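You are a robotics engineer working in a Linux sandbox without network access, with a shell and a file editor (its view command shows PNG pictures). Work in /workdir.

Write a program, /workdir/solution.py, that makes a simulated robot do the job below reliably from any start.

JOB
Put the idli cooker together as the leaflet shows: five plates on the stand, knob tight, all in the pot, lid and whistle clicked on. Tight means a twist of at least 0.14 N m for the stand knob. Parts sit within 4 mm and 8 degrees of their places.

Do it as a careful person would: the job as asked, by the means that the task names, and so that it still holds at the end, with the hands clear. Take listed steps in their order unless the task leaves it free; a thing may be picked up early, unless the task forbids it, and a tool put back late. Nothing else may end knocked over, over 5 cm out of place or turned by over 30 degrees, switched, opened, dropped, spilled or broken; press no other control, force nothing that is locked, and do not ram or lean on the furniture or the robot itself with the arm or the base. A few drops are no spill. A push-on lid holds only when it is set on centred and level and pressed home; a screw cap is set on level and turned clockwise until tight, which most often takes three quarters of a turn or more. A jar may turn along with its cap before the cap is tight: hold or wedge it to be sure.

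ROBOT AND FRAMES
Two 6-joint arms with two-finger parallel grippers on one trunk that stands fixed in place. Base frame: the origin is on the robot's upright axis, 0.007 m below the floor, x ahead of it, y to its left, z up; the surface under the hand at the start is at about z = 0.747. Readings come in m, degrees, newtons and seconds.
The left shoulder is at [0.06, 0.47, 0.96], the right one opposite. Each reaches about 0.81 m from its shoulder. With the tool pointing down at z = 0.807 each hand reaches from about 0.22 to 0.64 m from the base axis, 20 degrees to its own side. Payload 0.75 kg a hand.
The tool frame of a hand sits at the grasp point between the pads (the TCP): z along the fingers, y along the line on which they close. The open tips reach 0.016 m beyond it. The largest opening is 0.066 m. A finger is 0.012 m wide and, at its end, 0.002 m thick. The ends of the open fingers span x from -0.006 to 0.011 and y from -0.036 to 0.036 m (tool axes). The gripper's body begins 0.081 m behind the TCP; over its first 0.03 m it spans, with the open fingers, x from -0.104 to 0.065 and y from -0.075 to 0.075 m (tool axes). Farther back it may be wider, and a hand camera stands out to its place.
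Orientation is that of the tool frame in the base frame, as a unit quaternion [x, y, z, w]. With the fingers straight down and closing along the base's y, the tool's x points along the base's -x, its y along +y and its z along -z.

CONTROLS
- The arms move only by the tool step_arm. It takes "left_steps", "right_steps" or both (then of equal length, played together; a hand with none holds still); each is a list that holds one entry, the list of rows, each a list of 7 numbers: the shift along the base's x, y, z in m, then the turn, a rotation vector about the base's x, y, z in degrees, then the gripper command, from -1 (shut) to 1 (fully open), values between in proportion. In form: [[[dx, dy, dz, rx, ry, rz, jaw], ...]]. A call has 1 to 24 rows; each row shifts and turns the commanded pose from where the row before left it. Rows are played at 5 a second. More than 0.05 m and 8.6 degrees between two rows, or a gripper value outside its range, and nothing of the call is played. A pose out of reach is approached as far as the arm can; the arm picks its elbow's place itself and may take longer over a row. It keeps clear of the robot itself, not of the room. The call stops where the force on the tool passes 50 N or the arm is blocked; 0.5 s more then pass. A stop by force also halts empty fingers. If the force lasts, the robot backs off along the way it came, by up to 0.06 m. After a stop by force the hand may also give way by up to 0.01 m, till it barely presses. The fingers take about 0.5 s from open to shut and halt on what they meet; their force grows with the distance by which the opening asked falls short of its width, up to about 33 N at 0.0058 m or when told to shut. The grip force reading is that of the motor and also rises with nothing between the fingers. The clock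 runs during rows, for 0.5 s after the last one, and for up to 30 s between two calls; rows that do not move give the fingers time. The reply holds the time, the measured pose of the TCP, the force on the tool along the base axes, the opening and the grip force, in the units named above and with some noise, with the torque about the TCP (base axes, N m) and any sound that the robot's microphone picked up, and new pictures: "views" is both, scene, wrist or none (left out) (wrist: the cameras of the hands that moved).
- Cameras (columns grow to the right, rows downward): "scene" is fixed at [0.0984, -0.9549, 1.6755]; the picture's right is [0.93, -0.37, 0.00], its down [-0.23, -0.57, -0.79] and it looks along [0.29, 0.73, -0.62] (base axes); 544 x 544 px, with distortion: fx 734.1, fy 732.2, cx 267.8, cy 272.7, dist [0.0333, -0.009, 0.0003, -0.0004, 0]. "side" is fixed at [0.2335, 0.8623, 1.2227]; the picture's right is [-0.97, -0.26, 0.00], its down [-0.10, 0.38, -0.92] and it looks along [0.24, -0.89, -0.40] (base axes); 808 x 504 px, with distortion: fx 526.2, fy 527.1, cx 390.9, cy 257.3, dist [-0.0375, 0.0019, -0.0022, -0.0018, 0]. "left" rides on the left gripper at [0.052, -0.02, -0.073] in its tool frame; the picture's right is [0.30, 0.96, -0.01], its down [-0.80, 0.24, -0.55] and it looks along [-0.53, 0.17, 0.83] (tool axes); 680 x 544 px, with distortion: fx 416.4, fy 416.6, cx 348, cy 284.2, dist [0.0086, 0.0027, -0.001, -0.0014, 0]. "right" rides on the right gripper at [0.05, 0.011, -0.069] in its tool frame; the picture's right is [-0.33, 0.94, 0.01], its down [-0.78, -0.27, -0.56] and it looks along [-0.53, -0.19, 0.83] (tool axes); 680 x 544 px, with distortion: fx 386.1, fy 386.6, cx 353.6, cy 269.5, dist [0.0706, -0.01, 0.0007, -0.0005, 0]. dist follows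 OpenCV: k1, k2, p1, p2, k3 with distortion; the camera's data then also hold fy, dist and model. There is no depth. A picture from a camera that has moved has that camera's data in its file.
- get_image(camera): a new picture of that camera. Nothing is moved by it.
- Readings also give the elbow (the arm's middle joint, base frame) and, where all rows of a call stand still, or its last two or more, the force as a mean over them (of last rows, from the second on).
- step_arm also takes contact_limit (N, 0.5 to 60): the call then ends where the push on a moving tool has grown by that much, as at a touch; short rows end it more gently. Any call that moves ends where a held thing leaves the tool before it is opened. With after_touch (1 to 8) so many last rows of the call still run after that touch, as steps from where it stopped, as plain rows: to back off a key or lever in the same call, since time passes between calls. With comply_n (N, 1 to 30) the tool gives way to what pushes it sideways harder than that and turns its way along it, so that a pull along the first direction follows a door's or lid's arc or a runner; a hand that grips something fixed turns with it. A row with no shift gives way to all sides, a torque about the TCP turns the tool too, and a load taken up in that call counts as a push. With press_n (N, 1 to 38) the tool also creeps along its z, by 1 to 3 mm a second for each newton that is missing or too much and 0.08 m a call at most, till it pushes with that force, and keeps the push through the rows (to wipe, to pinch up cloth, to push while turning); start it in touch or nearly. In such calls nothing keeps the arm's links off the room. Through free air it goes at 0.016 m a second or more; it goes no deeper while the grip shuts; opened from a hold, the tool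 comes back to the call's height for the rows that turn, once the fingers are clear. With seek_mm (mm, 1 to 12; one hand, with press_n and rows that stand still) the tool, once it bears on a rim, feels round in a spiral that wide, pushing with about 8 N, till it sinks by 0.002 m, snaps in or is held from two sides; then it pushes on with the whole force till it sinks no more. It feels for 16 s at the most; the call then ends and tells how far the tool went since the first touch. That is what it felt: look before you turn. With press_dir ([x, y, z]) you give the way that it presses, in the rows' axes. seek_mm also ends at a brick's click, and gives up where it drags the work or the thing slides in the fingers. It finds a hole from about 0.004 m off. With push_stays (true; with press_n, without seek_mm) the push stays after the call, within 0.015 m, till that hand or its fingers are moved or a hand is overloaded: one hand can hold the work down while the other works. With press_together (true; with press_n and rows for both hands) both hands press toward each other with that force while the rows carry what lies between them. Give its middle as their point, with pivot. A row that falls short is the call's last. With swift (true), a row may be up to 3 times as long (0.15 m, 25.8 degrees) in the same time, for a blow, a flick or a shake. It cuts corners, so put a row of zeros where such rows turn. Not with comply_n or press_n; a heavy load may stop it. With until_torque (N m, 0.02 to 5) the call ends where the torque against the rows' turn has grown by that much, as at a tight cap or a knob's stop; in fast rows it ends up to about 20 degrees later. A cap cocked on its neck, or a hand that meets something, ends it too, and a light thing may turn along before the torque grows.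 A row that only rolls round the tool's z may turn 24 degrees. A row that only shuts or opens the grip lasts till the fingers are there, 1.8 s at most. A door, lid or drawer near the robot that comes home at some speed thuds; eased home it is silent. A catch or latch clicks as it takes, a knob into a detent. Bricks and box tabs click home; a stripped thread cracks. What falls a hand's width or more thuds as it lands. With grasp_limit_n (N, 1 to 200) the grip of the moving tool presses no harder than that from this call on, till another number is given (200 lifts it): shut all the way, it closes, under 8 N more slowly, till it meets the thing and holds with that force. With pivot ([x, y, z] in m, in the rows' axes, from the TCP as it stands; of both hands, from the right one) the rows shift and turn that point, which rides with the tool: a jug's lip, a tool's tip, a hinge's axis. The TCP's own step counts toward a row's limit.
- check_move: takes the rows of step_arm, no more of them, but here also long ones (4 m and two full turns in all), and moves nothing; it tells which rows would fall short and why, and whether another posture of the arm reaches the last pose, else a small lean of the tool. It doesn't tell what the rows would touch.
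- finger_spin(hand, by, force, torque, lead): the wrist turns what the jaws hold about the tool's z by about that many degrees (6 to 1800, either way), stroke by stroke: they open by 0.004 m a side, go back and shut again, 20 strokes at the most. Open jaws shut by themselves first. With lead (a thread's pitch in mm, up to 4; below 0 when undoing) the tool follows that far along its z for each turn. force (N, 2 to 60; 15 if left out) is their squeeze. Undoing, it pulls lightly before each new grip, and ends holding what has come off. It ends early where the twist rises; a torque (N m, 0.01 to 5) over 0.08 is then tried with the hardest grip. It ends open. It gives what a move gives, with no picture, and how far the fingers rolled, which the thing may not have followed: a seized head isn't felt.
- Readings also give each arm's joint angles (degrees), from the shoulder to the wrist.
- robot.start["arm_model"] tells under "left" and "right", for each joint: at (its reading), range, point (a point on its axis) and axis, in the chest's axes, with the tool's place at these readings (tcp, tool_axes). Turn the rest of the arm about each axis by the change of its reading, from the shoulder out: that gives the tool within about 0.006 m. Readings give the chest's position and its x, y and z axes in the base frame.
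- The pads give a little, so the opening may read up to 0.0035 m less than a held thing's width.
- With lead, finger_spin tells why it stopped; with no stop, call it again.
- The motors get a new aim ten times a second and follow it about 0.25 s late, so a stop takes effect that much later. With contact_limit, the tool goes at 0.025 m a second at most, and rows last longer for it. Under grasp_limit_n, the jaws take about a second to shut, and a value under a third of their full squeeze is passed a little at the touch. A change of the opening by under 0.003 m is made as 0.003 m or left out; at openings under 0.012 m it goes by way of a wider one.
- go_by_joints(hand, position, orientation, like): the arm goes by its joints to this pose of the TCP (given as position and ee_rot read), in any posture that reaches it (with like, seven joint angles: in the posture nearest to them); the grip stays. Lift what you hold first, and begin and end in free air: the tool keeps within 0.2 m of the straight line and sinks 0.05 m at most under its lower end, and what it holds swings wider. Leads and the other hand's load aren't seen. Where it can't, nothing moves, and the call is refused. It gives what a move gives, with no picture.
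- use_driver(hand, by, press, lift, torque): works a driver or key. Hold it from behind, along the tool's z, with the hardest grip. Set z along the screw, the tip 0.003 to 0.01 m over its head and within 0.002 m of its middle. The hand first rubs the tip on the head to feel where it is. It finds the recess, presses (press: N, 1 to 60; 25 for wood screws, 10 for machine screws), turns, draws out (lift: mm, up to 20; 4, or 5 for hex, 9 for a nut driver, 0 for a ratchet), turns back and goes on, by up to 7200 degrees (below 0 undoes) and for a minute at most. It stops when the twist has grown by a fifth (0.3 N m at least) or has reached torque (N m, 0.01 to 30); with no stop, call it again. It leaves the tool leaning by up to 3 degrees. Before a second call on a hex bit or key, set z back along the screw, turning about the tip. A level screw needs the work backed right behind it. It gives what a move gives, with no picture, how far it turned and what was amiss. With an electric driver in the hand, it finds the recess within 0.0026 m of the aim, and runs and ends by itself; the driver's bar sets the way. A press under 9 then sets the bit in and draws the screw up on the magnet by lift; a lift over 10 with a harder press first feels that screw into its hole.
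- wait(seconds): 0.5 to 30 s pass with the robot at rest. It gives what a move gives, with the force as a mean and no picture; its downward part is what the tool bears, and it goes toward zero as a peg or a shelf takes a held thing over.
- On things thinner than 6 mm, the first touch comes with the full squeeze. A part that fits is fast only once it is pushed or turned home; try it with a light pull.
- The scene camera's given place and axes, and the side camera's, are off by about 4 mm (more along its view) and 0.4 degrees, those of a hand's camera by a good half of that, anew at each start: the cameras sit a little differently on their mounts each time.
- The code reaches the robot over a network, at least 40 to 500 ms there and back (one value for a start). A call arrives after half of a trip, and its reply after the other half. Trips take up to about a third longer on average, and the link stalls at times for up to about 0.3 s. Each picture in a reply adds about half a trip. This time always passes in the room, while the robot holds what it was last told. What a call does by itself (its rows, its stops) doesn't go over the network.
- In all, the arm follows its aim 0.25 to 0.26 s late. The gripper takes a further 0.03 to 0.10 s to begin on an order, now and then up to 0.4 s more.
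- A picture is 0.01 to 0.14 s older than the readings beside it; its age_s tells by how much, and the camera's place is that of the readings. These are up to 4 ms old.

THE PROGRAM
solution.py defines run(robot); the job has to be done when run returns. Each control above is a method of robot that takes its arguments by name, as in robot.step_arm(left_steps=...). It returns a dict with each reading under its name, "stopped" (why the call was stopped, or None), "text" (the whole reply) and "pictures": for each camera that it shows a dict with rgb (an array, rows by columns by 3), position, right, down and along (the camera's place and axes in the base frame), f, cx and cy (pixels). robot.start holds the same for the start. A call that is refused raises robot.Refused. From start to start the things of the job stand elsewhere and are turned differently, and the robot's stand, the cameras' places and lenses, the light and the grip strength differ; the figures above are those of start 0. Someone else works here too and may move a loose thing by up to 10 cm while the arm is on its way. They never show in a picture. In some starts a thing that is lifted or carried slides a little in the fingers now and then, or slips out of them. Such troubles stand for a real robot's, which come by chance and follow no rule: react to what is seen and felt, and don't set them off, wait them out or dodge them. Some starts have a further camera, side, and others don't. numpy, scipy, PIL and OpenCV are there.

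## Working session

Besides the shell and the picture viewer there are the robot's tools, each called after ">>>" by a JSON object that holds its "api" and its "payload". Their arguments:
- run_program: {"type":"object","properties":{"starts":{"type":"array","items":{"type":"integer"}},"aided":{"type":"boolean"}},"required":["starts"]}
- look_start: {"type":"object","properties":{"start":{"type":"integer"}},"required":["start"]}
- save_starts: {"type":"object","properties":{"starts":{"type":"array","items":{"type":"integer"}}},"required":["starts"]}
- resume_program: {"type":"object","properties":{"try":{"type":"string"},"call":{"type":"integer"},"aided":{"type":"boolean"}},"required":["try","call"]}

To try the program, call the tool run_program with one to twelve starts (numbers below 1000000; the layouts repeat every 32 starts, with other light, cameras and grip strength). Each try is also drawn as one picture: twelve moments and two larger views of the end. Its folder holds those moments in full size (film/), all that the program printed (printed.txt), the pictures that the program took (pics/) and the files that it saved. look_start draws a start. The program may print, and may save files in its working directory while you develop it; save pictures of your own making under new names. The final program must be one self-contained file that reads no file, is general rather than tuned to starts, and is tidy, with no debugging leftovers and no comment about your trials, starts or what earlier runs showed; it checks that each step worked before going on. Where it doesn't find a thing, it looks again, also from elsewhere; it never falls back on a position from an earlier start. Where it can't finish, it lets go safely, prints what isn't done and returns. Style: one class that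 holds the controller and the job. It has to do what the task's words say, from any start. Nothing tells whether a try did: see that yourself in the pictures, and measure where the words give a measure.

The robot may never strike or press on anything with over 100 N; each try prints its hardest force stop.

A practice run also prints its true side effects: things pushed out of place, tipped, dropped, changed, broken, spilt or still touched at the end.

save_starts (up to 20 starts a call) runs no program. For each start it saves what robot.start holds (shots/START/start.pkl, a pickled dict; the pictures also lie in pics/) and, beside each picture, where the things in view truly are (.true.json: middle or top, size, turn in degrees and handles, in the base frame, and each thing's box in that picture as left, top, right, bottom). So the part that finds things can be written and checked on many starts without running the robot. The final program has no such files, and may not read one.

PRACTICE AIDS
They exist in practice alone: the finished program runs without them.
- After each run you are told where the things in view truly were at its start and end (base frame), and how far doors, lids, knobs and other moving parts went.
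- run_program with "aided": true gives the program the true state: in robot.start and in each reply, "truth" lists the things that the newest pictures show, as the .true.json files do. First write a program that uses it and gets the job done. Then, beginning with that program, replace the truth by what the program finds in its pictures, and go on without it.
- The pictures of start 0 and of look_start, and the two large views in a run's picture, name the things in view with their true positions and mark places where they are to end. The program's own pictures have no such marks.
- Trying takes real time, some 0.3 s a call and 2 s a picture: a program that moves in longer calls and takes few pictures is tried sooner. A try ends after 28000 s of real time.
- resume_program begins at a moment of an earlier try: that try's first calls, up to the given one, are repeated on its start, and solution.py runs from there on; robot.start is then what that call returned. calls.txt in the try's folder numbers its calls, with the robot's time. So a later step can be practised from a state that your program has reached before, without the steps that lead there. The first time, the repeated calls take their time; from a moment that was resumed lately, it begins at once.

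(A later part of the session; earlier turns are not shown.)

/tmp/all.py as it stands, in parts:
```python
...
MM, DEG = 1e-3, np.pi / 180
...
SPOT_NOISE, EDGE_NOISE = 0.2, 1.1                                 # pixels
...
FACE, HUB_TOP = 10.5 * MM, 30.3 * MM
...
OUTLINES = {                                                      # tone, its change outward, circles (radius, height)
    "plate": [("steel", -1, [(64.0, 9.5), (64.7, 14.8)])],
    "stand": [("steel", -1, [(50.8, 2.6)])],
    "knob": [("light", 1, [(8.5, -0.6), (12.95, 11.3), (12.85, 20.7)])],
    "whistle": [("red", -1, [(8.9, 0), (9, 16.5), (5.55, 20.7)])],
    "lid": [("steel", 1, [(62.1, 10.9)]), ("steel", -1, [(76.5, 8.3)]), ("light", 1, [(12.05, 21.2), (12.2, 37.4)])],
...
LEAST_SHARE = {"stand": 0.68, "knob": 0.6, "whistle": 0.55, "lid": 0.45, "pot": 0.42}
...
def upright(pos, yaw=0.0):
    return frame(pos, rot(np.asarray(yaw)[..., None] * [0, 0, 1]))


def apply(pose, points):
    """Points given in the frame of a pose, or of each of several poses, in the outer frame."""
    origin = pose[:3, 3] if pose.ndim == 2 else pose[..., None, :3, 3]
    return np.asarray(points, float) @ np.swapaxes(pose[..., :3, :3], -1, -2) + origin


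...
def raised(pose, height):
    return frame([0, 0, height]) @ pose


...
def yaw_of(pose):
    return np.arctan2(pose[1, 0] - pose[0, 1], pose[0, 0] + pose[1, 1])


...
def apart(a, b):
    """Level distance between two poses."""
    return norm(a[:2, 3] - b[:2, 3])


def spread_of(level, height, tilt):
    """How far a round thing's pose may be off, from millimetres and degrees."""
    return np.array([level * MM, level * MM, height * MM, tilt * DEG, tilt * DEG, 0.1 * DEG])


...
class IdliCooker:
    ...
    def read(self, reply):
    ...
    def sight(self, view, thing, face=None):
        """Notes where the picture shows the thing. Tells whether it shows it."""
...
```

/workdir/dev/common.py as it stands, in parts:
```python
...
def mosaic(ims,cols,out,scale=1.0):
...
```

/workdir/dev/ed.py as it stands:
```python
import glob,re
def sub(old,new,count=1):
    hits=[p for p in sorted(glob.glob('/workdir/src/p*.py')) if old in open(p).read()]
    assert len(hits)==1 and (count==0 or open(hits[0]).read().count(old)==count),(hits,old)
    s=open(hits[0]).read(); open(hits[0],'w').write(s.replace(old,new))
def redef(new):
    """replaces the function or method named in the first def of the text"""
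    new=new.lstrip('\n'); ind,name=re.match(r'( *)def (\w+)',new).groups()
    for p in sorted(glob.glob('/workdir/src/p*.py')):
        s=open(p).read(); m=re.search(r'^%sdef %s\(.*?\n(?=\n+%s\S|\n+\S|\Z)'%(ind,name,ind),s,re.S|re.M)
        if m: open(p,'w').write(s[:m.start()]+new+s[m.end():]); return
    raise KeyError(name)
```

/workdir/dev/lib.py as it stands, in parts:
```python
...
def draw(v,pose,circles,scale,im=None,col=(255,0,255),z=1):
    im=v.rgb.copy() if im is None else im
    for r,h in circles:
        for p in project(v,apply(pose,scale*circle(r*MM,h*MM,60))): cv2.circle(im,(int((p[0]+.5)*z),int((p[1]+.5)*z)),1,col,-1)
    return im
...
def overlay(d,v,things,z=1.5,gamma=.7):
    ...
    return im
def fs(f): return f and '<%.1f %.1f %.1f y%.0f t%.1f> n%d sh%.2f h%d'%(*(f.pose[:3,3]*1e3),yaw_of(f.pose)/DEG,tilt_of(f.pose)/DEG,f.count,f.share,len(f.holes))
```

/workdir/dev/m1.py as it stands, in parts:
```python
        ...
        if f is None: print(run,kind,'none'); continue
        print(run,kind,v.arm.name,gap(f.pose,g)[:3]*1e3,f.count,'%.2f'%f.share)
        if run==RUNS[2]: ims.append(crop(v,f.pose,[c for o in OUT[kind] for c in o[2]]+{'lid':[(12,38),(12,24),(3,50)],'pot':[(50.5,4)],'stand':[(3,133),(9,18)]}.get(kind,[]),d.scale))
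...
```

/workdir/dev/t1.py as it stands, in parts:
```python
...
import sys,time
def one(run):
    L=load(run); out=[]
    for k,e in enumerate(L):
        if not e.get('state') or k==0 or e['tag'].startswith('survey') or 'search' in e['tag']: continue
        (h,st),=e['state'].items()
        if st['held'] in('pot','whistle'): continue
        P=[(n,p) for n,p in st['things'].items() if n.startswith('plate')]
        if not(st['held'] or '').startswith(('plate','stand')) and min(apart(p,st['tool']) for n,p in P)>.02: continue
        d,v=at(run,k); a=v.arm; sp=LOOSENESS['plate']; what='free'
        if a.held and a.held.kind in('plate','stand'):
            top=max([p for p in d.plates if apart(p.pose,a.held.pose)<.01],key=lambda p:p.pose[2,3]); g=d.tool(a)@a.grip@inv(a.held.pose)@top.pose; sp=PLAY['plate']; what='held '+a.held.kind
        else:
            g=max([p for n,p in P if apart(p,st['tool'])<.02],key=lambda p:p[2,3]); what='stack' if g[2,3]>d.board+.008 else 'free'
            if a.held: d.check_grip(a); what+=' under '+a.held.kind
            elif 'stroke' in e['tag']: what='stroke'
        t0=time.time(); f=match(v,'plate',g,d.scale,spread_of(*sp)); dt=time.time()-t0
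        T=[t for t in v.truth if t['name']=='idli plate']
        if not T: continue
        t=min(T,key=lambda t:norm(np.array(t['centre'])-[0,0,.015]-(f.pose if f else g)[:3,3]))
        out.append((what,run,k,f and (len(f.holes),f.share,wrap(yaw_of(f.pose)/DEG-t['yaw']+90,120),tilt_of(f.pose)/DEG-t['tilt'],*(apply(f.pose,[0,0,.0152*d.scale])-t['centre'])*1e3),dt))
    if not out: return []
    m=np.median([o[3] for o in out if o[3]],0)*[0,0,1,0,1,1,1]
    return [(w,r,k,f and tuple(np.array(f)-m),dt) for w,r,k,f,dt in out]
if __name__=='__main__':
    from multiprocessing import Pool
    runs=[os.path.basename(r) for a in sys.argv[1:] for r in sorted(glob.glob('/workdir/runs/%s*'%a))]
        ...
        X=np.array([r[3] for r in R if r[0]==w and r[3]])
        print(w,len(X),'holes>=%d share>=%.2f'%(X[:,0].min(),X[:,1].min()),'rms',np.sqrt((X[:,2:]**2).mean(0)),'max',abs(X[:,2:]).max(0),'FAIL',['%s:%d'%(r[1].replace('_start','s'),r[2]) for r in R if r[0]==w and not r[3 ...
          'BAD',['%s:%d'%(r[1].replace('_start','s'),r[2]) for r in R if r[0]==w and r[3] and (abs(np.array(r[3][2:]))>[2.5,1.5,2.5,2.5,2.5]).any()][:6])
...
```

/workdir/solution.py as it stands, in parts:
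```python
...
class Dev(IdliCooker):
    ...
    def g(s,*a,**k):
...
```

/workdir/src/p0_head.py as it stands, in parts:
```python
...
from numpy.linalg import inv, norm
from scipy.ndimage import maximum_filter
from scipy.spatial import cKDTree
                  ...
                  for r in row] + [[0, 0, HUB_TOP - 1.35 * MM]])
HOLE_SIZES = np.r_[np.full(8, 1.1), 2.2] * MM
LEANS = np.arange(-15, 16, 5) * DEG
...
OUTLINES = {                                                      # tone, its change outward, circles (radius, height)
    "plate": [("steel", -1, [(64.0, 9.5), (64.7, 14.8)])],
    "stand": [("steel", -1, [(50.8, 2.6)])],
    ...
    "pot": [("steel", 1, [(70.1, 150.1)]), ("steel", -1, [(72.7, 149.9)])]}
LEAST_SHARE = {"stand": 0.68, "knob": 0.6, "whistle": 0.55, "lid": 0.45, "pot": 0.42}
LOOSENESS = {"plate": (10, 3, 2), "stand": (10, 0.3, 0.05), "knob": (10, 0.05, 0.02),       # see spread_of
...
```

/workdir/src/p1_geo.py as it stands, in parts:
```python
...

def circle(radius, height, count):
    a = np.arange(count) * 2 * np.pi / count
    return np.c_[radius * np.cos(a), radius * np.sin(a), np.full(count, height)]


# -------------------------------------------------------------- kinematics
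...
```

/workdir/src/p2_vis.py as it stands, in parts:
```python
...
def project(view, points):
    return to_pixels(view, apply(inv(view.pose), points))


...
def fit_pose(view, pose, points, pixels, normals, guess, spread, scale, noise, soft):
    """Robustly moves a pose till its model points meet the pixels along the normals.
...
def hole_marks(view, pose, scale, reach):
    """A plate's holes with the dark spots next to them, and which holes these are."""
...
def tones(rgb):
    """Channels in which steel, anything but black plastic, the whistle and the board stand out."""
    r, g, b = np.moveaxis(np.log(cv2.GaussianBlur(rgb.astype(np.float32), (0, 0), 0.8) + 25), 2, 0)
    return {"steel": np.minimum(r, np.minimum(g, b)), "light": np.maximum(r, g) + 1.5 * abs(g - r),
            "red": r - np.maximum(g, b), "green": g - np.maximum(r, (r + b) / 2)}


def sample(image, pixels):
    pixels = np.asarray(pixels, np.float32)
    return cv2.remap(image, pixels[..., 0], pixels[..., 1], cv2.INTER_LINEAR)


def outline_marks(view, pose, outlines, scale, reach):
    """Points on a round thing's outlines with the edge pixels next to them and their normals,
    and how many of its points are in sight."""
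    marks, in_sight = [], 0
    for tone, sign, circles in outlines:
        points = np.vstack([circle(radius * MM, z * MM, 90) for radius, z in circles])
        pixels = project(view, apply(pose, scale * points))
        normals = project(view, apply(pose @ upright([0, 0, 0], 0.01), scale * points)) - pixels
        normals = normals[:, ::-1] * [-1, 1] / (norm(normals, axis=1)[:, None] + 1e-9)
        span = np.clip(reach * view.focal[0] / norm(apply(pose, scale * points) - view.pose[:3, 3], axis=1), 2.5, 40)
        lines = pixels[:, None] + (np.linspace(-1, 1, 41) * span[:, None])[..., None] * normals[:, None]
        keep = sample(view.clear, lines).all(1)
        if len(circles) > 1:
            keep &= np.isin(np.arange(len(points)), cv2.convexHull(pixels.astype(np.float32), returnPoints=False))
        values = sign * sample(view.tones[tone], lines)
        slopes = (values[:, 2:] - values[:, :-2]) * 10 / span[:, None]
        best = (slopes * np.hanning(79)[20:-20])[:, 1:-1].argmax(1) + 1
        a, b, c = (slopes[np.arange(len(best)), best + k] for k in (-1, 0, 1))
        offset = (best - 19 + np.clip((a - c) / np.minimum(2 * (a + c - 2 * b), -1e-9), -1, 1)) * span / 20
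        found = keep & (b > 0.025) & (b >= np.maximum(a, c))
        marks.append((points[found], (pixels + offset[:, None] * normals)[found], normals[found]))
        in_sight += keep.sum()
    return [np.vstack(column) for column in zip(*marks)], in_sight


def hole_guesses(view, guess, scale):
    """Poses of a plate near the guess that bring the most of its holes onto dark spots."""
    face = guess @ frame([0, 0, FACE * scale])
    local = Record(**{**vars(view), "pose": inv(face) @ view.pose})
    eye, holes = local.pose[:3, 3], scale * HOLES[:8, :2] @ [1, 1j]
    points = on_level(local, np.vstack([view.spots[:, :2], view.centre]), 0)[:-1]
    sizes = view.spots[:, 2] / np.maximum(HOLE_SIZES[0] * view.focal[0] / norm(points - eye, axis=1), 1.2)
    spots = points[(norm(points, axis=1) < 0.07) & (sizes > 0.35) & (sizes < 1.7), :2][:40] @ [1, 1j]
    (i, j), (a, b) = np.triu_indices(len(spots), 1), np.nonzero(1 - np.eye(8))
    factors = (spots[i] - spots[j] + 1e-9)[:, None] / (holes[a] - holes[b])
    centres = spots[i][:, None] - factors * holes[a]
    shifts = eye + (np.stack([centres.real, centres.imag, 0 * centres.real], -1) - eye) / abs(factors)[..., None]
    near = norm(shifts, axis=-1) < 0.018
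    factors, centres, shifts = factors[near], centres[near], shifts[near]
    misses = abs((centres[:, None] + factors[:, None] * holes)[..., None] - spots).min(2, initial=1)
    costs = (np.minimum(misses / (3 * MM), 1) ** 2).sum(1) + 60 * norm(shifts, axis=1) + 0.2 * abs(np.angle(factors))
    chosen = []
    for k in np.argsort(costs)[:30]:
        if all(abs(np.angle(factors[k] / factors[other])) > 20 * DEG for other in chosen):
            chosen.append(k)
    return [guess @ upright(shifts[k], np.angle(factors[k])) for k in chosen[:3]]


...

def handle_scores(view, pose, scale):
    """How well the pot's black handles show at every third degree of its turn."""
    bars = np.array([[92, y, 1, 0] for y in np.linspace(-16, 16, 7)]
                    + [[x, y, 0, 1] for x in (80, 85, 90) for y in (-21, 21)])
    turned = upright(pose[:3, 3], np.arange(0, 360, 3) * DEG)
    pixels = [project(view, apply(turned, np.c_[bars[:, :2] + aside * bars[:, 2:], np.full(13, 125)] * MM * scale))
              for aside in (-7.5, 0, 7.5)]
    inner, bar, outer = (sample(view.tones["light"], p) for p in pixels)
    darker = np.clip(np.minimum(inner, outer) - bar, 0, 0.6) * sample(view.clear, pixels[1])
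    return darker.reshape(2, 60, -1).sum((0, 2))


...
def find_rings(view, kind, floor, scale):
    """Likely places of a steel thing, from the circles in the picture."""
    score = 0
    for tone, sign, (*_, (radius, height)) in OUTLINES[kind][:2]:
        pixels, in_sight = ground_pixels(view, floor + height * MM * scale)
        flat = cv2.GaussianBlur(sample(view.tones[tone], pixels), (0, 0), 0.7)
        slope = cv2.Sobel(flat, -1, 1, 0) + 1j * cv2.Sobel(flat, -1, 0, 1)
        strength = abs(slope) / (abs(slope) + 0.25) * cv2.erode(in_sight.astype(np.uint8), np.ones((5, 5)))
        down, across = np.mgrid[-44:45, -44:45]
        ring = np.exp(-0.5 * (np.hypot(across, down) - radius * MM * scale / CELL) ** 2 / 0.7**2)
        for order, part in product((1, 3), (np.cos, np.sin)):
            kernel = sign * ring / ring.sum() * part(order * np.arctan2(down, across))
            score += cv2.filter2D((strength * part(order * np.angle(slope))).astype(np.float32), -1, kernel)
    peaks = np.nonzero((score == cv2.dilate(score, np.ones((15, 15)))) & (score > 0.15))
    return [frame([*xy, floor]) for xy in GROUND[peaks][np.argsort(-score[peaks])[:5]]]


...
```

```bash
cd /workdir/dev; cp -r ../src /tmp/src_before_cups; cat > /tmp/e1.py <<'EOF'
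from ed import *
sub('''    "plate": [("steel", -1, [(64.0, 9.5), (64.7, 14.8)])],''','''    "plate": [("steel", -1, [(64.0, 9.5), (64.7, 14.8)])] + [("steel", 0, [(CUP_RADIUS, 10.5, *xy)]) for xy in CUPS],''')
sub('''HOLE_SIZES =''','''CUPS, CUP_RADIUS = [(-36.4, 0), (18.2, 31.5), (18.2, -31.5)], 25   # mm
HOLE_SIZES =''')
redef('''
def circle(radius, height, count):
    a = np.arange(count) * 2 * np.pi / count
    return np.c_[radius * np.cos(a), radius * np.sin(a), np.full(count, height)]
''')
redef('''
def outline_marks(view, pose, outlines, scale, reach):
    """Points on a round thing's outlines with the edge pixels next to them and their normals,
    and how many of its points are in sight."""
    marks, in_sight = [], 0
    for tone, sign, circles in outlines:
        spokes = np.vstack([circle(radius * MM, z * MM, 90 if sign else 40) for radius, z, *_ in circles])
        points = spokes + np.r_[circles[0][2:] or (0, 0), 0] * MM
        pixels = project(view, apply(pose, scale * points))
        normals = project(view, apply(pose, scale * (points + np.cross([0, 0, 0.01], spokes)))) - pixels
        normals = normals[:, ::-1] * [-1, 1] / (norm(normals, axis=1)[:, None] + 1e-9)
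        span = np.clip(reach * view.focal[0] / norm(apply(pose, scale * points) - view.pose[:3, 3], axis=1), 2.5, 40)
        lines = pixels[:, None] + (np.linspace(-1, 1, 41) * span[:, None])[..., None] * normals[:, None]
        keep = sample(view.clear, lines).all(1)
        if len(circles) > 1:
            keep &= np.isin(np.arange(len(points)), cv2.convexHull(pixels.astype(np.float32), returnPoints=False))
        values = sample(view.tones[tone], lines)
        slopes = (values[:, 2:] - values[:, :-2]) * 10 / span[:, None]
        slopes = sign * slopes if sign else abs(slopes)
        best = (slopes * np.hanning(79)[20:-20])[:, 1:-1].argmax(1) + 1
        a, b, c = (slopes[np.arange(len(best)), best + k] for k in (-1, 0, 1))
        offset = (best - 19 + np.clip((a - c) / np.minimum(2 * (a + c - 2 * b), -1e-9), -1, 1)) * span / 20
        found = keep & (b > 0.025) & (b >= np.maximum(a, c))
        marks.append((points[found], (pixels + offset[:, None] * normals)[found], normals[found]))
        in_sight += keep.sum()
    return [np.vstack(column) for column in zip(*marks)], in_sight
''')
s=open('/workdir/src/p2_vis.py').read()
a=s.index('def hole_guesses'); b=s.index('def handle_scores')
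s=s[:a]+'''def cup_guess(view, guess, scale):
    """The pose of a plate near the guess at which its three cups lie best on the picture's edges."""
    cells = np.dstack([*np.mgrid[-80:81, -80:81] * MM, np.full((161, 161), FACE)])
    pixels = project(view, apply(guess, scale * cells))
    flat = sample(view.tones["steel"], pixels)
    slope = cv2.Sobel(flat, -1, 0, 1) + 1j * cv2.Sobel(flat, -1, 1, 0)
    grain = gaussian_filter(slope**2 / (abs(slope) ** 2 + 0.03) * sample(view.clear, pixels), 1.2)
    spokes = np.exp(1j * np.arange(0, 360, 15) * DEG)
    rims = np.array(CUPS) @ [[1], [1j]] + CUP_RADIUS * spokes
    x, y, turns = np.mgrid[-15:16:1.5, -15:16:1.5, -60 * DEG:60 * DEG:3 * DEG].reshape(3, -1, 1, 1)
    turned = np.exp(1j * turns) * rims
    met = grain[np.int32(turned.real + x + 80.5), np.int32(turned.imag + y + 80.5)]
    scores = ((met @ spokes**-2).sum(1) * np.exp(-2j * turns.ravel())).real
    best = scores.argmax()
    return guess @ upright(np.array([x.flat[best], y.flat[best], 0]) * MM * scale, turns.flat[best])


def refine(view, kind, pose, guess, scale, spread, reaches):
    """Moves a thing's pose onto the edges near its outlines, looking ever closer to them."""
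    for reach in reaches:
        marks, in_sight = outline_marks(view, pose, OUTLINES[kind], scale, reach)
        if len(marks[0]) < 12:
            return None
        density = view.focal[0] / norm(apply(pose, scale * marks[0]) - view.pose[:3, 3], axis=1).mean()
        pose, misses, info = fit_pose(view, pose, *marks, guess, spread, scale, EDGE_NOISE, max(0.4, reach * density / 4))
    count = np.sum(abs(misses) < max(0.7, 0.4 * MM * density))
    return Record(pose=pose, info=info, count=count, share=count / in_sight)


def match(view, kind, guess, scale, spread, slack=6 * MM, expected=True):
    """The fit of a thing near the guess, or None. Less proof will do right where it is expected."""
    start = guess
    if kind == "plate":
        start, slack, spread = cup_guess(view, guess, scale), 3.5 * MM, np.r_[spread[:5], 10 * DEG]
        guess = guess @ upright([0, 0, 0], yaw_of(inv(guess) @ start))
    fit = refine(view, kind, start, guess, scale, spread, (slack, 0.6 * slack, 2.5 * MM, 1.2 * MM))
    proof = 0.6 if fit and expected and apart(fit.pose, guess) < 3 * MM else 1
    if not fit or fit.share < proof * LEAST_SHARE[kind] or fit.count < proof * 36:
        return None
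    if kind == "plate":
        thirds = fit.pose @ upright([0, 0, 0], np.array([0, 120, 240]) * DEG)
        fit.pose = max(thirds, key=lambda pose: len(hole_marks(view, pose, scale, 1.2 * MM)[1]))
    return fit


'''+s[b:]
open('/workdir/src/p2_vis.py','w').write(s)
sub('import maximum_filter','import gaussian_filter, maximum_filter')
sub('LEAST_SHARE = {"stand"','LEAST_SHARE = {"plate": 0.1, "stand"')
sub('''in OUTLINES[kind][:2]:
''','''in OUTLINES[kind][:1 if kind == "plate" else 2]:
''')
EOF
python3 /tmp/e1.py 2>&1 || PYTHONPATH=. python3 /tmp/e1.py
python3 - <<'EOF'
import re
s=open('/workdir/dev/lib.py').read()
s=s.replace("""    for r,h in circles:
        for p in project(v,apply(pose,scale*circle(r*MM,h*MM,60)))""","""    for r,h,*c in circles:
        for p in project(v,apply(pose,scale*(circle(r*MM,h*MM,60)+np.r_[c or (0,0),0]*MM)))""")
s=s.replace("sh%.2f h%d'","sh%.2f'").replace("f.share,len(f.holes))","f.share)")
open('/workdir/dev/lib.py','w').write(s)
s=open('/workdir/dev/t1.py').read()
s=s.replace("(len(f.holes),f.share,","(f.count,f.share,").replace("'holes>=%d share>=%.2f'%(X[:,0].min(),X[:,1].min())","'n>=%d share %s'%(X[:,0].min(),np.percentile(X[:,1],[0,10,50]))")
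s=s.replace("            if a.held: d.check_grip","            if what=='stack': g=upright(g[:3,3],yaw_of(g))\n            if a.held: d.check_grip")
open('/workdir/dev/t1.py','w').write(s)
EOF
time python3 t1.py 018 022
```

```text
Traceback (most recent call last):
  File "/tmp/e1.py", line 1, in <module>
    from ed import *
ModuleNotFoundError: No module named 'ed'
free 34 n>=24 share [0.13 0.56 0.75] rms [ 2.88  0.99  0.89 12.19  1.42] max [13.81  4.36  2.64 70.84  5.42] FAIL ['022s4:119', '022s4:131'] BAD ['022s1:65', '022s4:113', '022s5:142', '022s5:286']
held plate 24 n>=32 share [0.34 0.6  0.73] rms [0.94 0.54 0.44 0.72 0.99] max [4.38 1.85 1.63 3.11 4.07] FAIL ['022s5:310', '022s5:348'] BAD ['022s5:253']
held stand 13 n>=48 share [0.38 0.55 0.69] rms [0.48 1.31 0.5  0.71 1.34] max [1.07 3.07 1.17 2.38 4.01] FAIL ['022s2:695', '022s2:719'] BAD ['022s1:676', '022s5:127']
stack 43 n>=51 share [0.4  0.56 0.72] rms [0.57 0.47 0.51 0.44 0.8 ] max [2.35 1.91 2.55 1.63 3.73] FAIL ['022s0:206', '022s2:208'] BAD ['022s1:202', '022s1:731']
stack under knob 12 n>=87 share [0.77 0.78 0.82] rms [0.16 0.26 0.25 0.23 0.18] max [0.39 0.58 0.4  0.57 0.34] FAIL [] BAD []
stroke 19 n>=67 share [0.39 0.43 0.71] rms [0.44 1.76 0.74 0.62 1.74] max [1.22 3.74 1.82 1.46 4.11] FAIL [] BAD ['022s1:393', '022s1:442', '022s1:474', '022s1:510', '022s2:426', '022s2:449']
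time 0.03698642113629509
real	0m45.863s
user	1m21.575s
sys	0m1.604s
```

```bash
cd /workdir/dev; cat sv.py; python3 sv.py 022s1:65:top 022s5:142:top 022s5:286:top 022s5:253:held 022s1:676:held 022s1:202:top
```

```text
from lib import *
import sys
ims=[]
z=float(os.environ.get('Z',.72))
for a in sys.argv[1:]:
    run,k,*names=a.split(':'); run=run.replace('s','_start'); d,v=at(run,int(k)); th=[]
    if v.arm.held:
        d.move(v.arm.held,d.tool(v.arm)@v.arm.grip)
        if 'held' not in names: d.check_grip(v.arm)
    for n in names:
        t=d.face(v.arm.held) if n=='held' else d.stack[-1] if n=='top' else next(t for t in d.things if t.name.replace(' ','')==n)
        f=match(v,t.kind,t.pose,d.scale,spread_of(*LOOSENESS[t.kind])); print(a,n,(t.pose[:3,3]*1e3).round(1),fs(f)); th.append((t.kind,t.pose))
    ims.append(overlay(d,v,th,z))
mosaic(ims,min(len(ims),int(os.environ.get('C',3))),'m0.png')Traceback (most recent call last):
  File "/workdir/dev/sv.py", line 11, in <module>
    t=d.face(v.arm.held) if n=='held' else d.stack[-1] if n=='top' else next(t for t in d.things if t.name.replace(' ','')==n)
                                           ~~~~~~~^^^^
IndexError: list index out of range
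```

View /workdir/dev/m0.png

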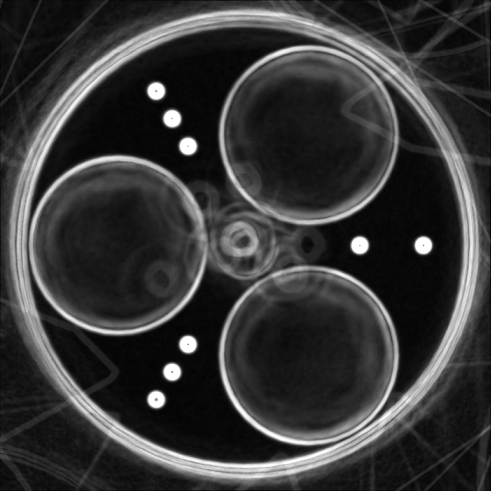

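```bash
cd /workdir/dev; python3 - <<'EOF'
s=open('t1.py').read()
s=s.replace("def one(run):","def one(run,only=None):").replace("        if not e.get('state') or k==0","        if only and k!=only: continue\n        if not e.get('state') or k==0")
s=s.replace("        T=[t for t in v.truth","        if only: print(run,k,what,e['tag'],fs(f)); return overlay(d,v,[('plate',f.pose if f else g)],.72)\n        T=[t for t in v.truth")
s=s.replace("    from multiprocessing","    if ':' in sys.argv[1]: mosaic([one(a.split(':')[0].replace('s','_start'),int(a.split(':')[1])) for a in sys.argv[1:]],3,'m0.png'); sys.exit()\n    from multiprocessing")
open('t1.py','w').write(s)
EOF
python3 t1.py 022s1:65 022s5:142 022s5:253 022s1:676 022s1:202 022s1:393
```

```text
022_start1 65 free thread_plate/take/grasp <412.7 192.9 756.7 y8 t1.7> n24 sh0.13
022_start5 142 free thread_plate/make_room/bring/shift/put_down <517.4 298.3 761.4 y122 t4.4> n107 sh0.52
022_start5 253 held plate thread_plate/check_grip <521.3 294.4 900.8 y-167 t2.9> n32 sh0.34
022_start1 676 held stand fill_pot/check_grip <378.2 166.6 1022.4 y-110 t3.1> n85 sh0.64
022_start1 202 stack thread_plate/threaded <563.8 397.4 780.9 y176 t1.9> n51 sh0.45
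022_start1 393 stroke start_knob/end_stroke <559.1 394.4 841.8 y-13 t3.7> n71 sh0.41
```

View /workdir/dev/m0.png

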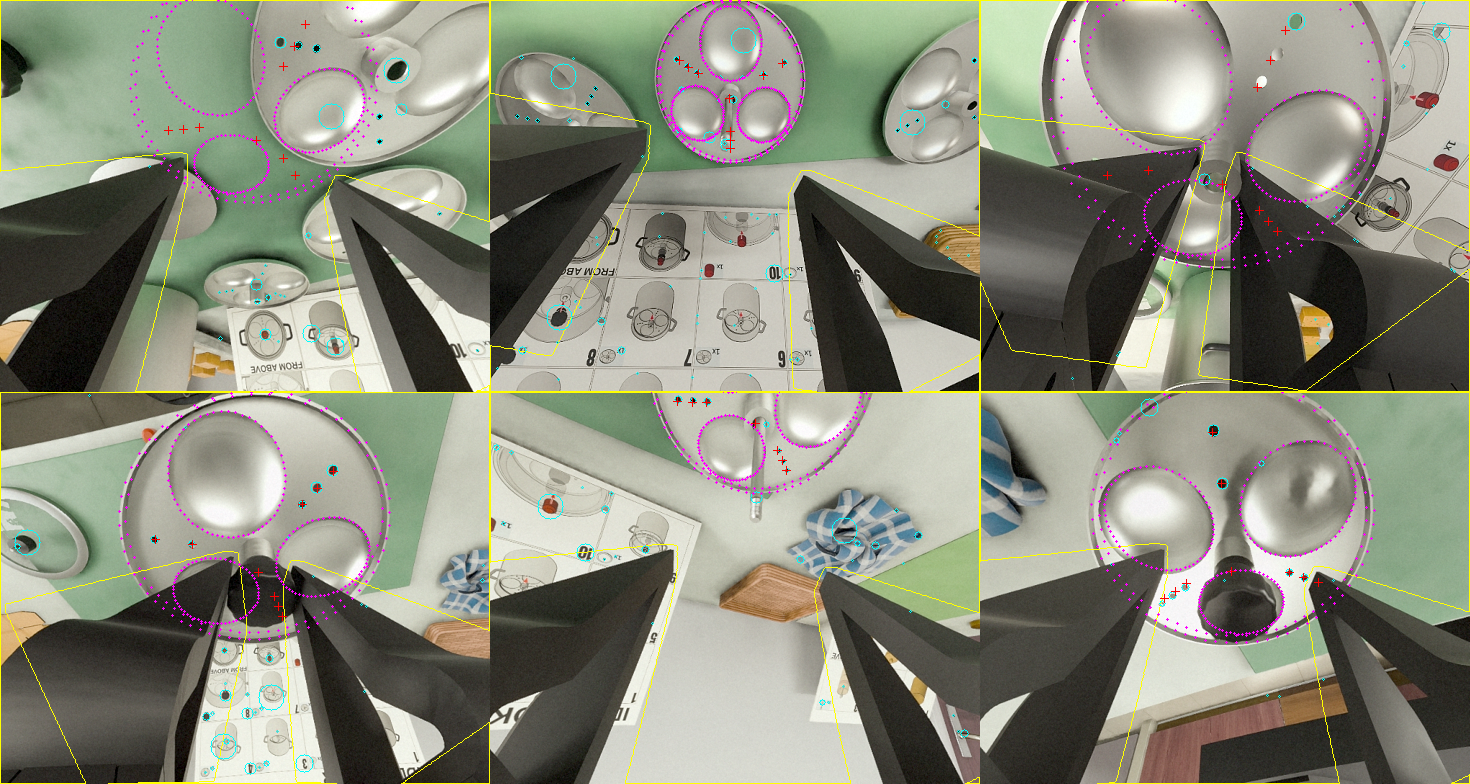

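```bash
cd /workdir/dev; export PYTHONPATH=.; python3 - <<'EOF'
from ed import *
redef('''
def refine(view, kind, pose, guess, scale, spread, reaches):
    """Moves a thing's pose onto the edges near its outlines, looking ever closer to them."""
    import os; V=os.environ.get('V','')
    for reach in reaches:
        marks, in_sight = outline_marks(view, pose, OUTLINES[kind][kind == "plate" and (reach > 1.5 * MM or 'r' not in V):], scale, reach)
        edges = len(marks[0])
        if edges < 12:
            return None
        if kind == "plate" and 'h' in V:
            marks = [np.vstack([a] + 6 * [b]) for a, b in zip(marks, hole_marks(view, pose, scale, reach)[0])]
        density = view.focal[0] / norm(apply(pose, scale * marks[0]) - view.pose[:3, 3], axis=1).mean()
        pose, misses, info = fit_pose(view, pose, *marks, guess, spread, scale, EDGE_NOISE, max(0.4, reach * density / 4))
    count = np.sum(abs(misses[:edges]) < max(0.7, 0.4 * MM * density))
    return Record(pose=pose, info=info, count=count, share=count / in_sight)
''')
EOF
for v in c h hr; do echo == $v; V=$v python3 t1.py 018 022 | cut -c1-260; done
```

```text
== c
== h
== hrTraceback (most recent call last):
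  File "/workdir/dev/t1.py", line 2, in <module>
    from lib import *
  File "/workdir/dev/lib.py", line 3, in <module>
    from common import *
  File "/workdir/dev/common.py", line 1, in <module>
    import json,glob,pickle,numpy as np,cv2,os
ModuleNotFoundError: No module named 'cv2'
Traceback (most recent call last):
  File "/workdir/dev/t1.py", line 2, in <module>
    from lib import *
  File "/workdir/dev/lib.py", line 3, in <module>
    from common import *
  File "/workdir/dev/common.py", line 1, in <module>
    import json,glob,pickle,numpy as np,cv2,os
ModuleNotFoundError: No module named 'cv2'
Traceback (most recent call last):
  File "/workdir/dev/t1.py", line 2, in <module>
    from lib import *
  File "/workdir/dev/lib.py", line 3, in <module>
    from common import *
  File "/workdir/dev/common.py", line 1, in <module>
    import json,glob,pickle,numpy as np,cv2,os
ModuleNotFoundError: No module named 'cv2'
```

```bash
cd /workdir/dev; grep -n "import os" ../src/p2*; for v in c h hr; do echo == $v; V=$v python3 t1.py 018 022 | cut -c1-250; done
```

```text
210:    import os; V=os.environ.get('V','')
== c
free 33 n>=25 share [0.22 0.66 0.73] rms [ 1.88  0.76  0.79 11.98  0.97] max [10.64  2.93  2.41 68.72  3.63] FAIL ['022s4:113', '022s4:119', '022s4:131'] BAD ['018s28:261', '022s1:65', '022s5:142']
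held plate 24 n>=31 share [0.52 0.61 0.76] rms [0.86 1.28 0.33 0.64 0.96] max [3.9  5.35 0.78 2.38 2.46] FAIL ['022s5:310', '022s5:348'] BAD ['018s28:233', '022s5:205', '022s5:253']
held stand 13 n>=45 share [0.56 0.63 0.66] rms [0.58 1.48 0.49 0.32 0.6 ] max [1.8  4.93 0.91 0.68 1.1 ] FAIL ['022s2:695', '022s2:719'] BAD ['022s2:725']
stack 42 n>=42 share [0.4  0.54 0.66] rms [0.44 1.16 0.44 0.28 0.85] max [1.74 4.11 1.43 0.84 3.45] FAIL ['022s0:206', '022s1:202', '022s2:208'] BAD ['018s28:168', '022s0:261', '022s1:731', '022s2:757']
stack under knob 12 n>=55 share [0.74 0.75 0.78] rms [0.2  0.22 0.22 0.27 0.19] max [0.49 0.41 0.39 0.59 0.35] FAIL [] BAD []
stroke 19 n>=56 share [0.62 0.63 0.72] rms [0.26 0.48 0.31 0.36 0.3 ] max [0.59 1.76 0.67 0.94 0.59] FAIL [] BAD ['022s1:474']
time 0.03225347107531978
== h
free 33 n>=26 share [0.23 0.65 0.72] rms [ 2.19  0.65  0.74 12.06  1.05] max [12.48  3.52  2.29 69.23  5.25] FAIL ['022s4:113', '022s4:119', '022s4:131'] BAD ['018s28:261', '022s1:65']
held plate 24 n>=22 share [0.42 0.5  0.73] rms [0.86 1.44 0.57 0.62 0.87] max [3.89 2.92 2.17 2.39 2.14] FAIL ['022s5:310', '022s5:348'] BAD ['018s28:233', '022s0:279', '022s0:321', '022s1:274', '022s2:267', '022s5:205']
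held stand 13 n>=46 share [0.54 0.6  0.68] rms [0.29 0.42 0.54 0.32 0.39] max [0.52 0.74 0.99 0.61 0.66] FAIL ['022s2:695', '022s2:719'] BAD []
stack 43 n>=39 share [0.43 0.6  0.68] rms [0.28 0.68 0.37 0.25 0.52] max [0.53 3.94 0.88 0.58 2.03] FAIL ['022s0:206', '022s2:208'] BAD ['022s1:731']
stack under knob 12 n>=53 share [0.7  0.72 0.79] rms [0.15 0.2  0.2  0.2  0.12] max [0.38 0.39 0.37 0.51 0.21] FAIL [] BAD []
stroke 19 n>=54 share [0.58 0.65 0.7 ] rms [0.25 0.24 0.31 0.32 0.23] max [0.46 0.48 0.67 0.82 0.52] FAIL [] BAD []
time 0.03366022328146143
== hr
free 35 n>=26 share [0.15 0.65 0.74] rms [ 3.33  0.65  1.16 11.79  1.05] max [12.41  3.52  4.12 69.27  5.22] FAIL ['022s4:119'] BAD ['022s1:65', '022s4:113', '022s4:131']
held plate 24 n>=27 share [0.32 0.46 0.62] rms [0.88 1.4  0.57 0.64 0.84] max [4.02 3.03 2.14 2.48 2.25] FAIL ['022s5:310', '022s5:348'] BAD ['018s28:233', '022s0:279', '022s0:321', '022s1:274', '022s2:267', '022s5:205']
held stand 13 n>=65 share [0.53 0.61 0.71] rms [0.29 0.47 0.53 0.3  0.34] max [0.49 1.02 0.98 0.58 0.68] FAIL ['022s2:695', '022s2:719'] BAD []
stack 43 n>=58 share [0.47 0.57 0.7 ] rms [0.28 0.7  0.38 0.26 0.47] max [0.54 4.3  0.88 0.6  1.76] FAIL ['022s0:206', '022s2:208'] BAD ['022s1:731']
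stack under knob 12 n>=79 share [0.75 0.75 0.8 ] rms [0.15 0.21 0.22 0.2  0.14] max [0.37 0.47 0.39 0.51 0.27] FAIL [] BAD []
stroke 19 n>=95 share [0.65 0.66 0.73] rms [0.26 0.21 0.32 0.33 0.23] max [0.48 0.35 0.64 0.85 0.43] FAIL [] BAD []
time 0.03223735834258834
```

```bash
cd /workdir/dev; V=h python3 t1.py 022s0:279 022s1:274 022s5:205 018s28:233 022s5:310 022s2:695
```

```text
022_start0 279 held plate thread_plate/check_grip <420.6 115.7 905.2 y171 t6.9> n22 sh0.42
022_start1 274 held plate thread_plate/check_grip <561.7 397.5 903.3 y-78 t2.8> n43 sh0.69
022_start5 205 held plate thread_plate/check_grip <514.5 298.9 898.1 y118 t3.4> n30 sh0.47
018_start28 233 held plate thread_plate/check_grip <413.1 168.8 896.8 y-58 t2.7> n42 sh0.66
022_start5 310 held plate thread_plate/check_grip None
022_start2 695 held stand fill_pot/check_grip None
```

View /workdir/dev/m0.png

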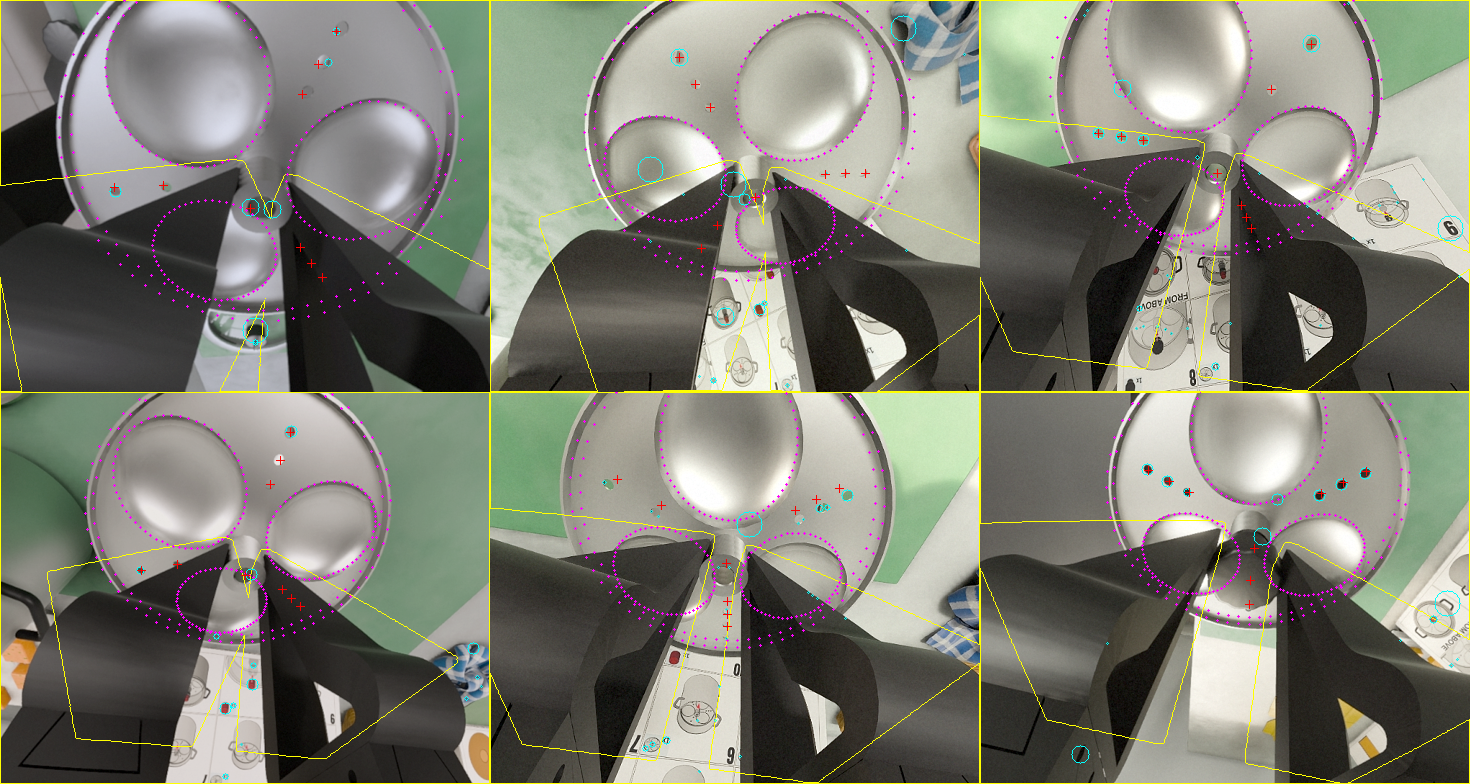

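```bash
cd /workdir/dev; python3 - <<'EOF'
from ed import *
redef('''
def refine(view, kind, pose, guess, scale, spread, reaches):
    """Moves a thing's pose onto the edges near its outlines, looking ever closer to them."""
    for reach in reaches:
        marks, in_sight = outline_marks(view, pose, OUTLINES[kind], scale, reach)
        if len(marks[0]) < 12:
            return None
        density = view.focal[0] / norm(apply(pose, scale * marks[0]) - view.pose[:3, 3], axis=1).mean()
        pose, misses, info = fit_pose(view, pose, *marks, guess, spread, scale, EDGE_NOISE, max(0.4, reach * density / 4))
    count = np.sum(abs(misses) < max(0.7, 0.4 * MM * density))
    return Record(pose=pose, info=info, count=count, share=count / in_sight)
''')
sub('''    "plate": [("steel", -1, [(64.0, 9.5), (64.7, 14.8)])] + [("steel", 0, [(CUP_RADIUS, 10.5, *xy)]) for xy in CUPS],''',
'''    "plate": [("steel", -1, [(64.0, 9.5), (64.7, 14.8)])] + [("steel", 0, [(r, 10.5, x, y)]) for x, y, r in CREASES],''')
sub('''CUPS, CUP_RADIUS = [(-36.4, 0), (18.2, 31.5), (18.2, -31.5)], 25   # mm
''','''CREASES = np.array([(0, 0, 62.3), (-36.4, 0, 25), (18.2, 31.5, 25), (18.2, -31.5, 25)])     # wall and cups: x, y, radius
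''')
redef('''
def cup_guess(view, guess, scale):
    """The pose of a plate near the guess at which its wall and cups lie best on the picture's edges."""
    cells = np.dstack([*np.mgrid[-80:81, -80:81] * MM, np.full((161, 161), FACE)])
    pixels = project(view, apply(guess, scale * cells))
    flat = sample(view.tones["steel"], pixels)
    slope = cv2.Sobel(flat, -1, 0, 1) + 1j * cv2.Sobel(flat, -1, 1, 0)
    grain = gaussian_filter(slope**2 / (abs(slope) ** 2 + 0.03) * sample(view.clear, pixels), 1.2)
    spokes = np.exp(1j * np.arange(0, 360, 15) * DEG)
    x, y, turns = np.mgrid[-15:16:1.5, -15:16:1.5, -60 * DEG:60 * DEG:3 * DEG].reshape(3, -1, 1, 1)
    turned = np.exp(1j * turns) * (CREASES[:, :2] @ [[1], [1j]] + CREASES[:, 2:] * spokes)
    met = grain[np.int32(turned.real + x + 80.5), np.int32(turned.imag + y + 80.5)]
    best = np.argmax(((met @ spokes**-2).sum(1) * np.exp(-2j * turns.ravel())).real)
    return guess @ upright(np.array([x.flat[best], y.flat[best], 0]) * MM * scale, turns.flat[best])
''')
sub("cup_guess(view, guess, scale), 3.5 * MM,","cup_guess(view, guess, scale), 3 * MM,")
sub("(slack, 0.6 * slack, 2.5 * MM, 1.2 * MM))\n    proof","np.geomspace(slack, 1.2 * MM, 4))\n    proof")
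s=open('t1.py').read()
s=s.replace("f=match(v,'plate',g,d.scale,spread_of(*sp));","f=max(filter(None,[match(v,'plate',raised(g,h*MM),d.scale,spread_of(*sp)) for h in ((0,-4,-8,4) if 'held' in what else (0,))]),key=lambda f:f.count,default=None);")
open('t1.py','w').write(s)
EOF
python3 t1.py 018 022 | cut -c1-250
```

```text
free 36 n>=24 share [0.11 0.34 0.63] rms [ 3.09  0.93  1.15 11.41  1.04] max [12.1   4.32  3.74 68.02  5.36] FAIL [] BAD ['018s28:261', '022s1:65', '022s4:101', '022s4:107', '022s4:125', '022s5:142']
held plate 25 n>=38 share [0.37 0.47 0.64] rms [0.6  0.73 0.7  0.52 1.41] max [2.65 2.74 2.58 1.59 5.29] FAIL ['022s5:348'] BAD ['022s1:274', '022s5:253', '022s5:310']
held stand 15 n>=37 share [0.26 0.43 0.57] rms [13.06  1.25  0.69  0.67  2.05] max [50.57  4.44  1.3   1.65  7.22] FAIL [] BAD ['022s2:599', '022s2:695']
stack 42 n>=70 share [0.29 0.47 0.63] rms [0.98 0.74 0.46 0.68 1.03] max [4.74 2.58 1.38 2.91 4.34] FAIL ['022s0:206', '022s1:202', '022s2:208'] BAD ['018s28:127', '022s1:655', '022s1:731', '022s2:757']
stack under knob 12 n>=82 share [0.62 0.63 0.69] rms [0.18 0.28 0.25 0.25 0.2 ] max [0.42 0.57 0.41 0.59 0.36] FAIL [] BAD []
stroke 19 n>=73 share [0.4  0.41 0.61] rms [0.4  1.48 0.81 0.45 1.49] max [0.96 3.28 1.82 0.93 3.23] FAIL [] BAD ['022s1:393', '022s1:442', '022s1:474', '022s1:510', '022s2:465']
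time 0.07650514833288255
```

```bash
cd /workdir/dev; python3 - <<'EOF'
from ed import *
redef('''
def match(view, kind, guess, scale, spread, slack=6 * MM, expected=True):
    """The fit of a thing near the guess, or None. Less proof will do right where it is expected."""
    starts = [guess]
    if kind == "plate":
        starts = [cup_guess(view, raised(guess, height * MM), scale) for height in (0, -3.5, 3.5)]
        slack, spread = 3 * MM, np.r_[spread[:5], 3]
    fits = [refine(view, kind, start, guess, scale, spread, slack) for start in starts]
    fit = max(filter(None, fits), key=lambda fit: fit.count, default=None)
    proof = 0.6 if fit and expected and apart(fit.pose, guess) < 3 * MM else 1
    if not fit or fit.share < proof * LEAST_SHARE[kind] or fit.count < proof * 36:
        return None
    if kind == "plate":
        thirds = fit.pose @ upright([0, 0, 0], np.array([0, 120, 240]) * DEG)
        fit.pose = max(thirds, key=lambda pose: len(hole_marks(view, pose, scale, 1.2 * MM)[1]))
    return fit
''')
redef('''
def refine(view, kind, pose, guess, scale, spread, slack):
    """Moves a thing's pose onto the edges near its outlines, looking ever closer to them."""
    guess = guess @ upright([0, 0, 0], yaw_of(inv(guess) @ pose))
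    for reach in (slack, max(0.6 * slack, 2.5 * MM), 2.2 * MM, 1.2 * MM):
        marks, in_sight = outline_marks(view, pose, OUTLINES[kind], scale, reach)
        if len(marks[0]) < 12:
            return None
        density = view.focal[0] / norm(apply(pose, scale * marks[0]) - view.pose[:3, 3], axis=1).mean()
        pose, misses, info = fit_pose(view, pose, *marks, guess, spread, scale, EDGE_NOISE, max(0.4, reach * density / 4))
    count = np.sum(abs(misses) < max(0.7, 0.4 * MM * density))
    return Record(pose=pose, info=info, count=count, share=count / in_sight)
''')
sub("np.mgrid[-15:16:1.5, -15:16:1.5, -60 * DEG:60 * DEG:3 * DEG]","np.mgrid[-14:15:2, -14:15:2, -60 * DEG:60 * DEG:3 * DEG]")
EOF
python3 t1.py 018 022 | cut -c1-250
```

```text
free 36 n>=40 share [0.19 0.58 0.65] rms [ 2.47  1.03  1.   11.15  1.13] max [10.68  5.13  4.32 66.58  5.95] FAIL [] BAD ['018s28:261', '022s1:65', '022s4:113', '022s5:142']
held plate 26 n>=30 share [0.33 0.54 0.65] rms [0.53 1.14 0.61 0.43 1.36] max [2.24 4.72 1.76 1.07 4.04] FAIL [] BAD ['018s28:233', '022s1:274', '022s5:253', '022s5:348']
held stand 15 n>=39 share [0.28 0.44 0.6 ] rms [5.72 2.46 3.58 1.62 2.98] max [22.12  9.17 13.61  6.12  7.64] FAIL [] BAD ['022s2:599', '022s2:695', '022s2:744', '022s5:127']
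stack 43 n>=51 share [0.38 0.51 0.64] rms [0.42 0.57 0.54 0.29 0.65] max [2.11 2.61 2.83 0.92 2.74] FAIL ['022s0:206', '022s2:208'] BAD ['022s1:202', '022s5:106']
stack under knob 12 n>=87 share [0.66 0.67 0.69] rms [0.17 0.27 0.25 0.24 0.18] max [0.36 0.68 0.41 0.56 0.36] FAIL [] BAD []
stroke 19 n>=101 share [0.61 0.62 0.65] rms [0.26 0.2  0.31 0.36 0.23] max [0.48 0.36 0.63 0.91 0.42] FAIL [] BAD []
time 0.14944027919395297
```

```bash
cd /workdir/dev; sed -i 's/\.72)$/float(os.environ.get("Z",.72)))/; s/for a in sys.argv\[1:\]\],3,/for a in sys.argv[1:]],int(os.environ.get("C",3)),/' t1.py; Z=1 C=2 python3 t1.py 022s2:695 018s28:233 022s1:274 022s5:253
```

```text
022_start2 695 held stand fill_pot/check_grip <327.8 114.0 1011.3 y-53 t9.2> n39 sh0.28
018_start28 233 held plate thread_plate/check_grip <413.2 168.9 896.4 y-58 t2.2> n71 sh0.59
022_start1 274 held plate thread_plate/check_grip <562.9 398.2 898.2 y-76 t4.7> n49 sh0.40
022_start5 253 held plate thread_plate/check_grip <518.1 297.3 901.0 y-171 t2.6> n60 sh0.57
```

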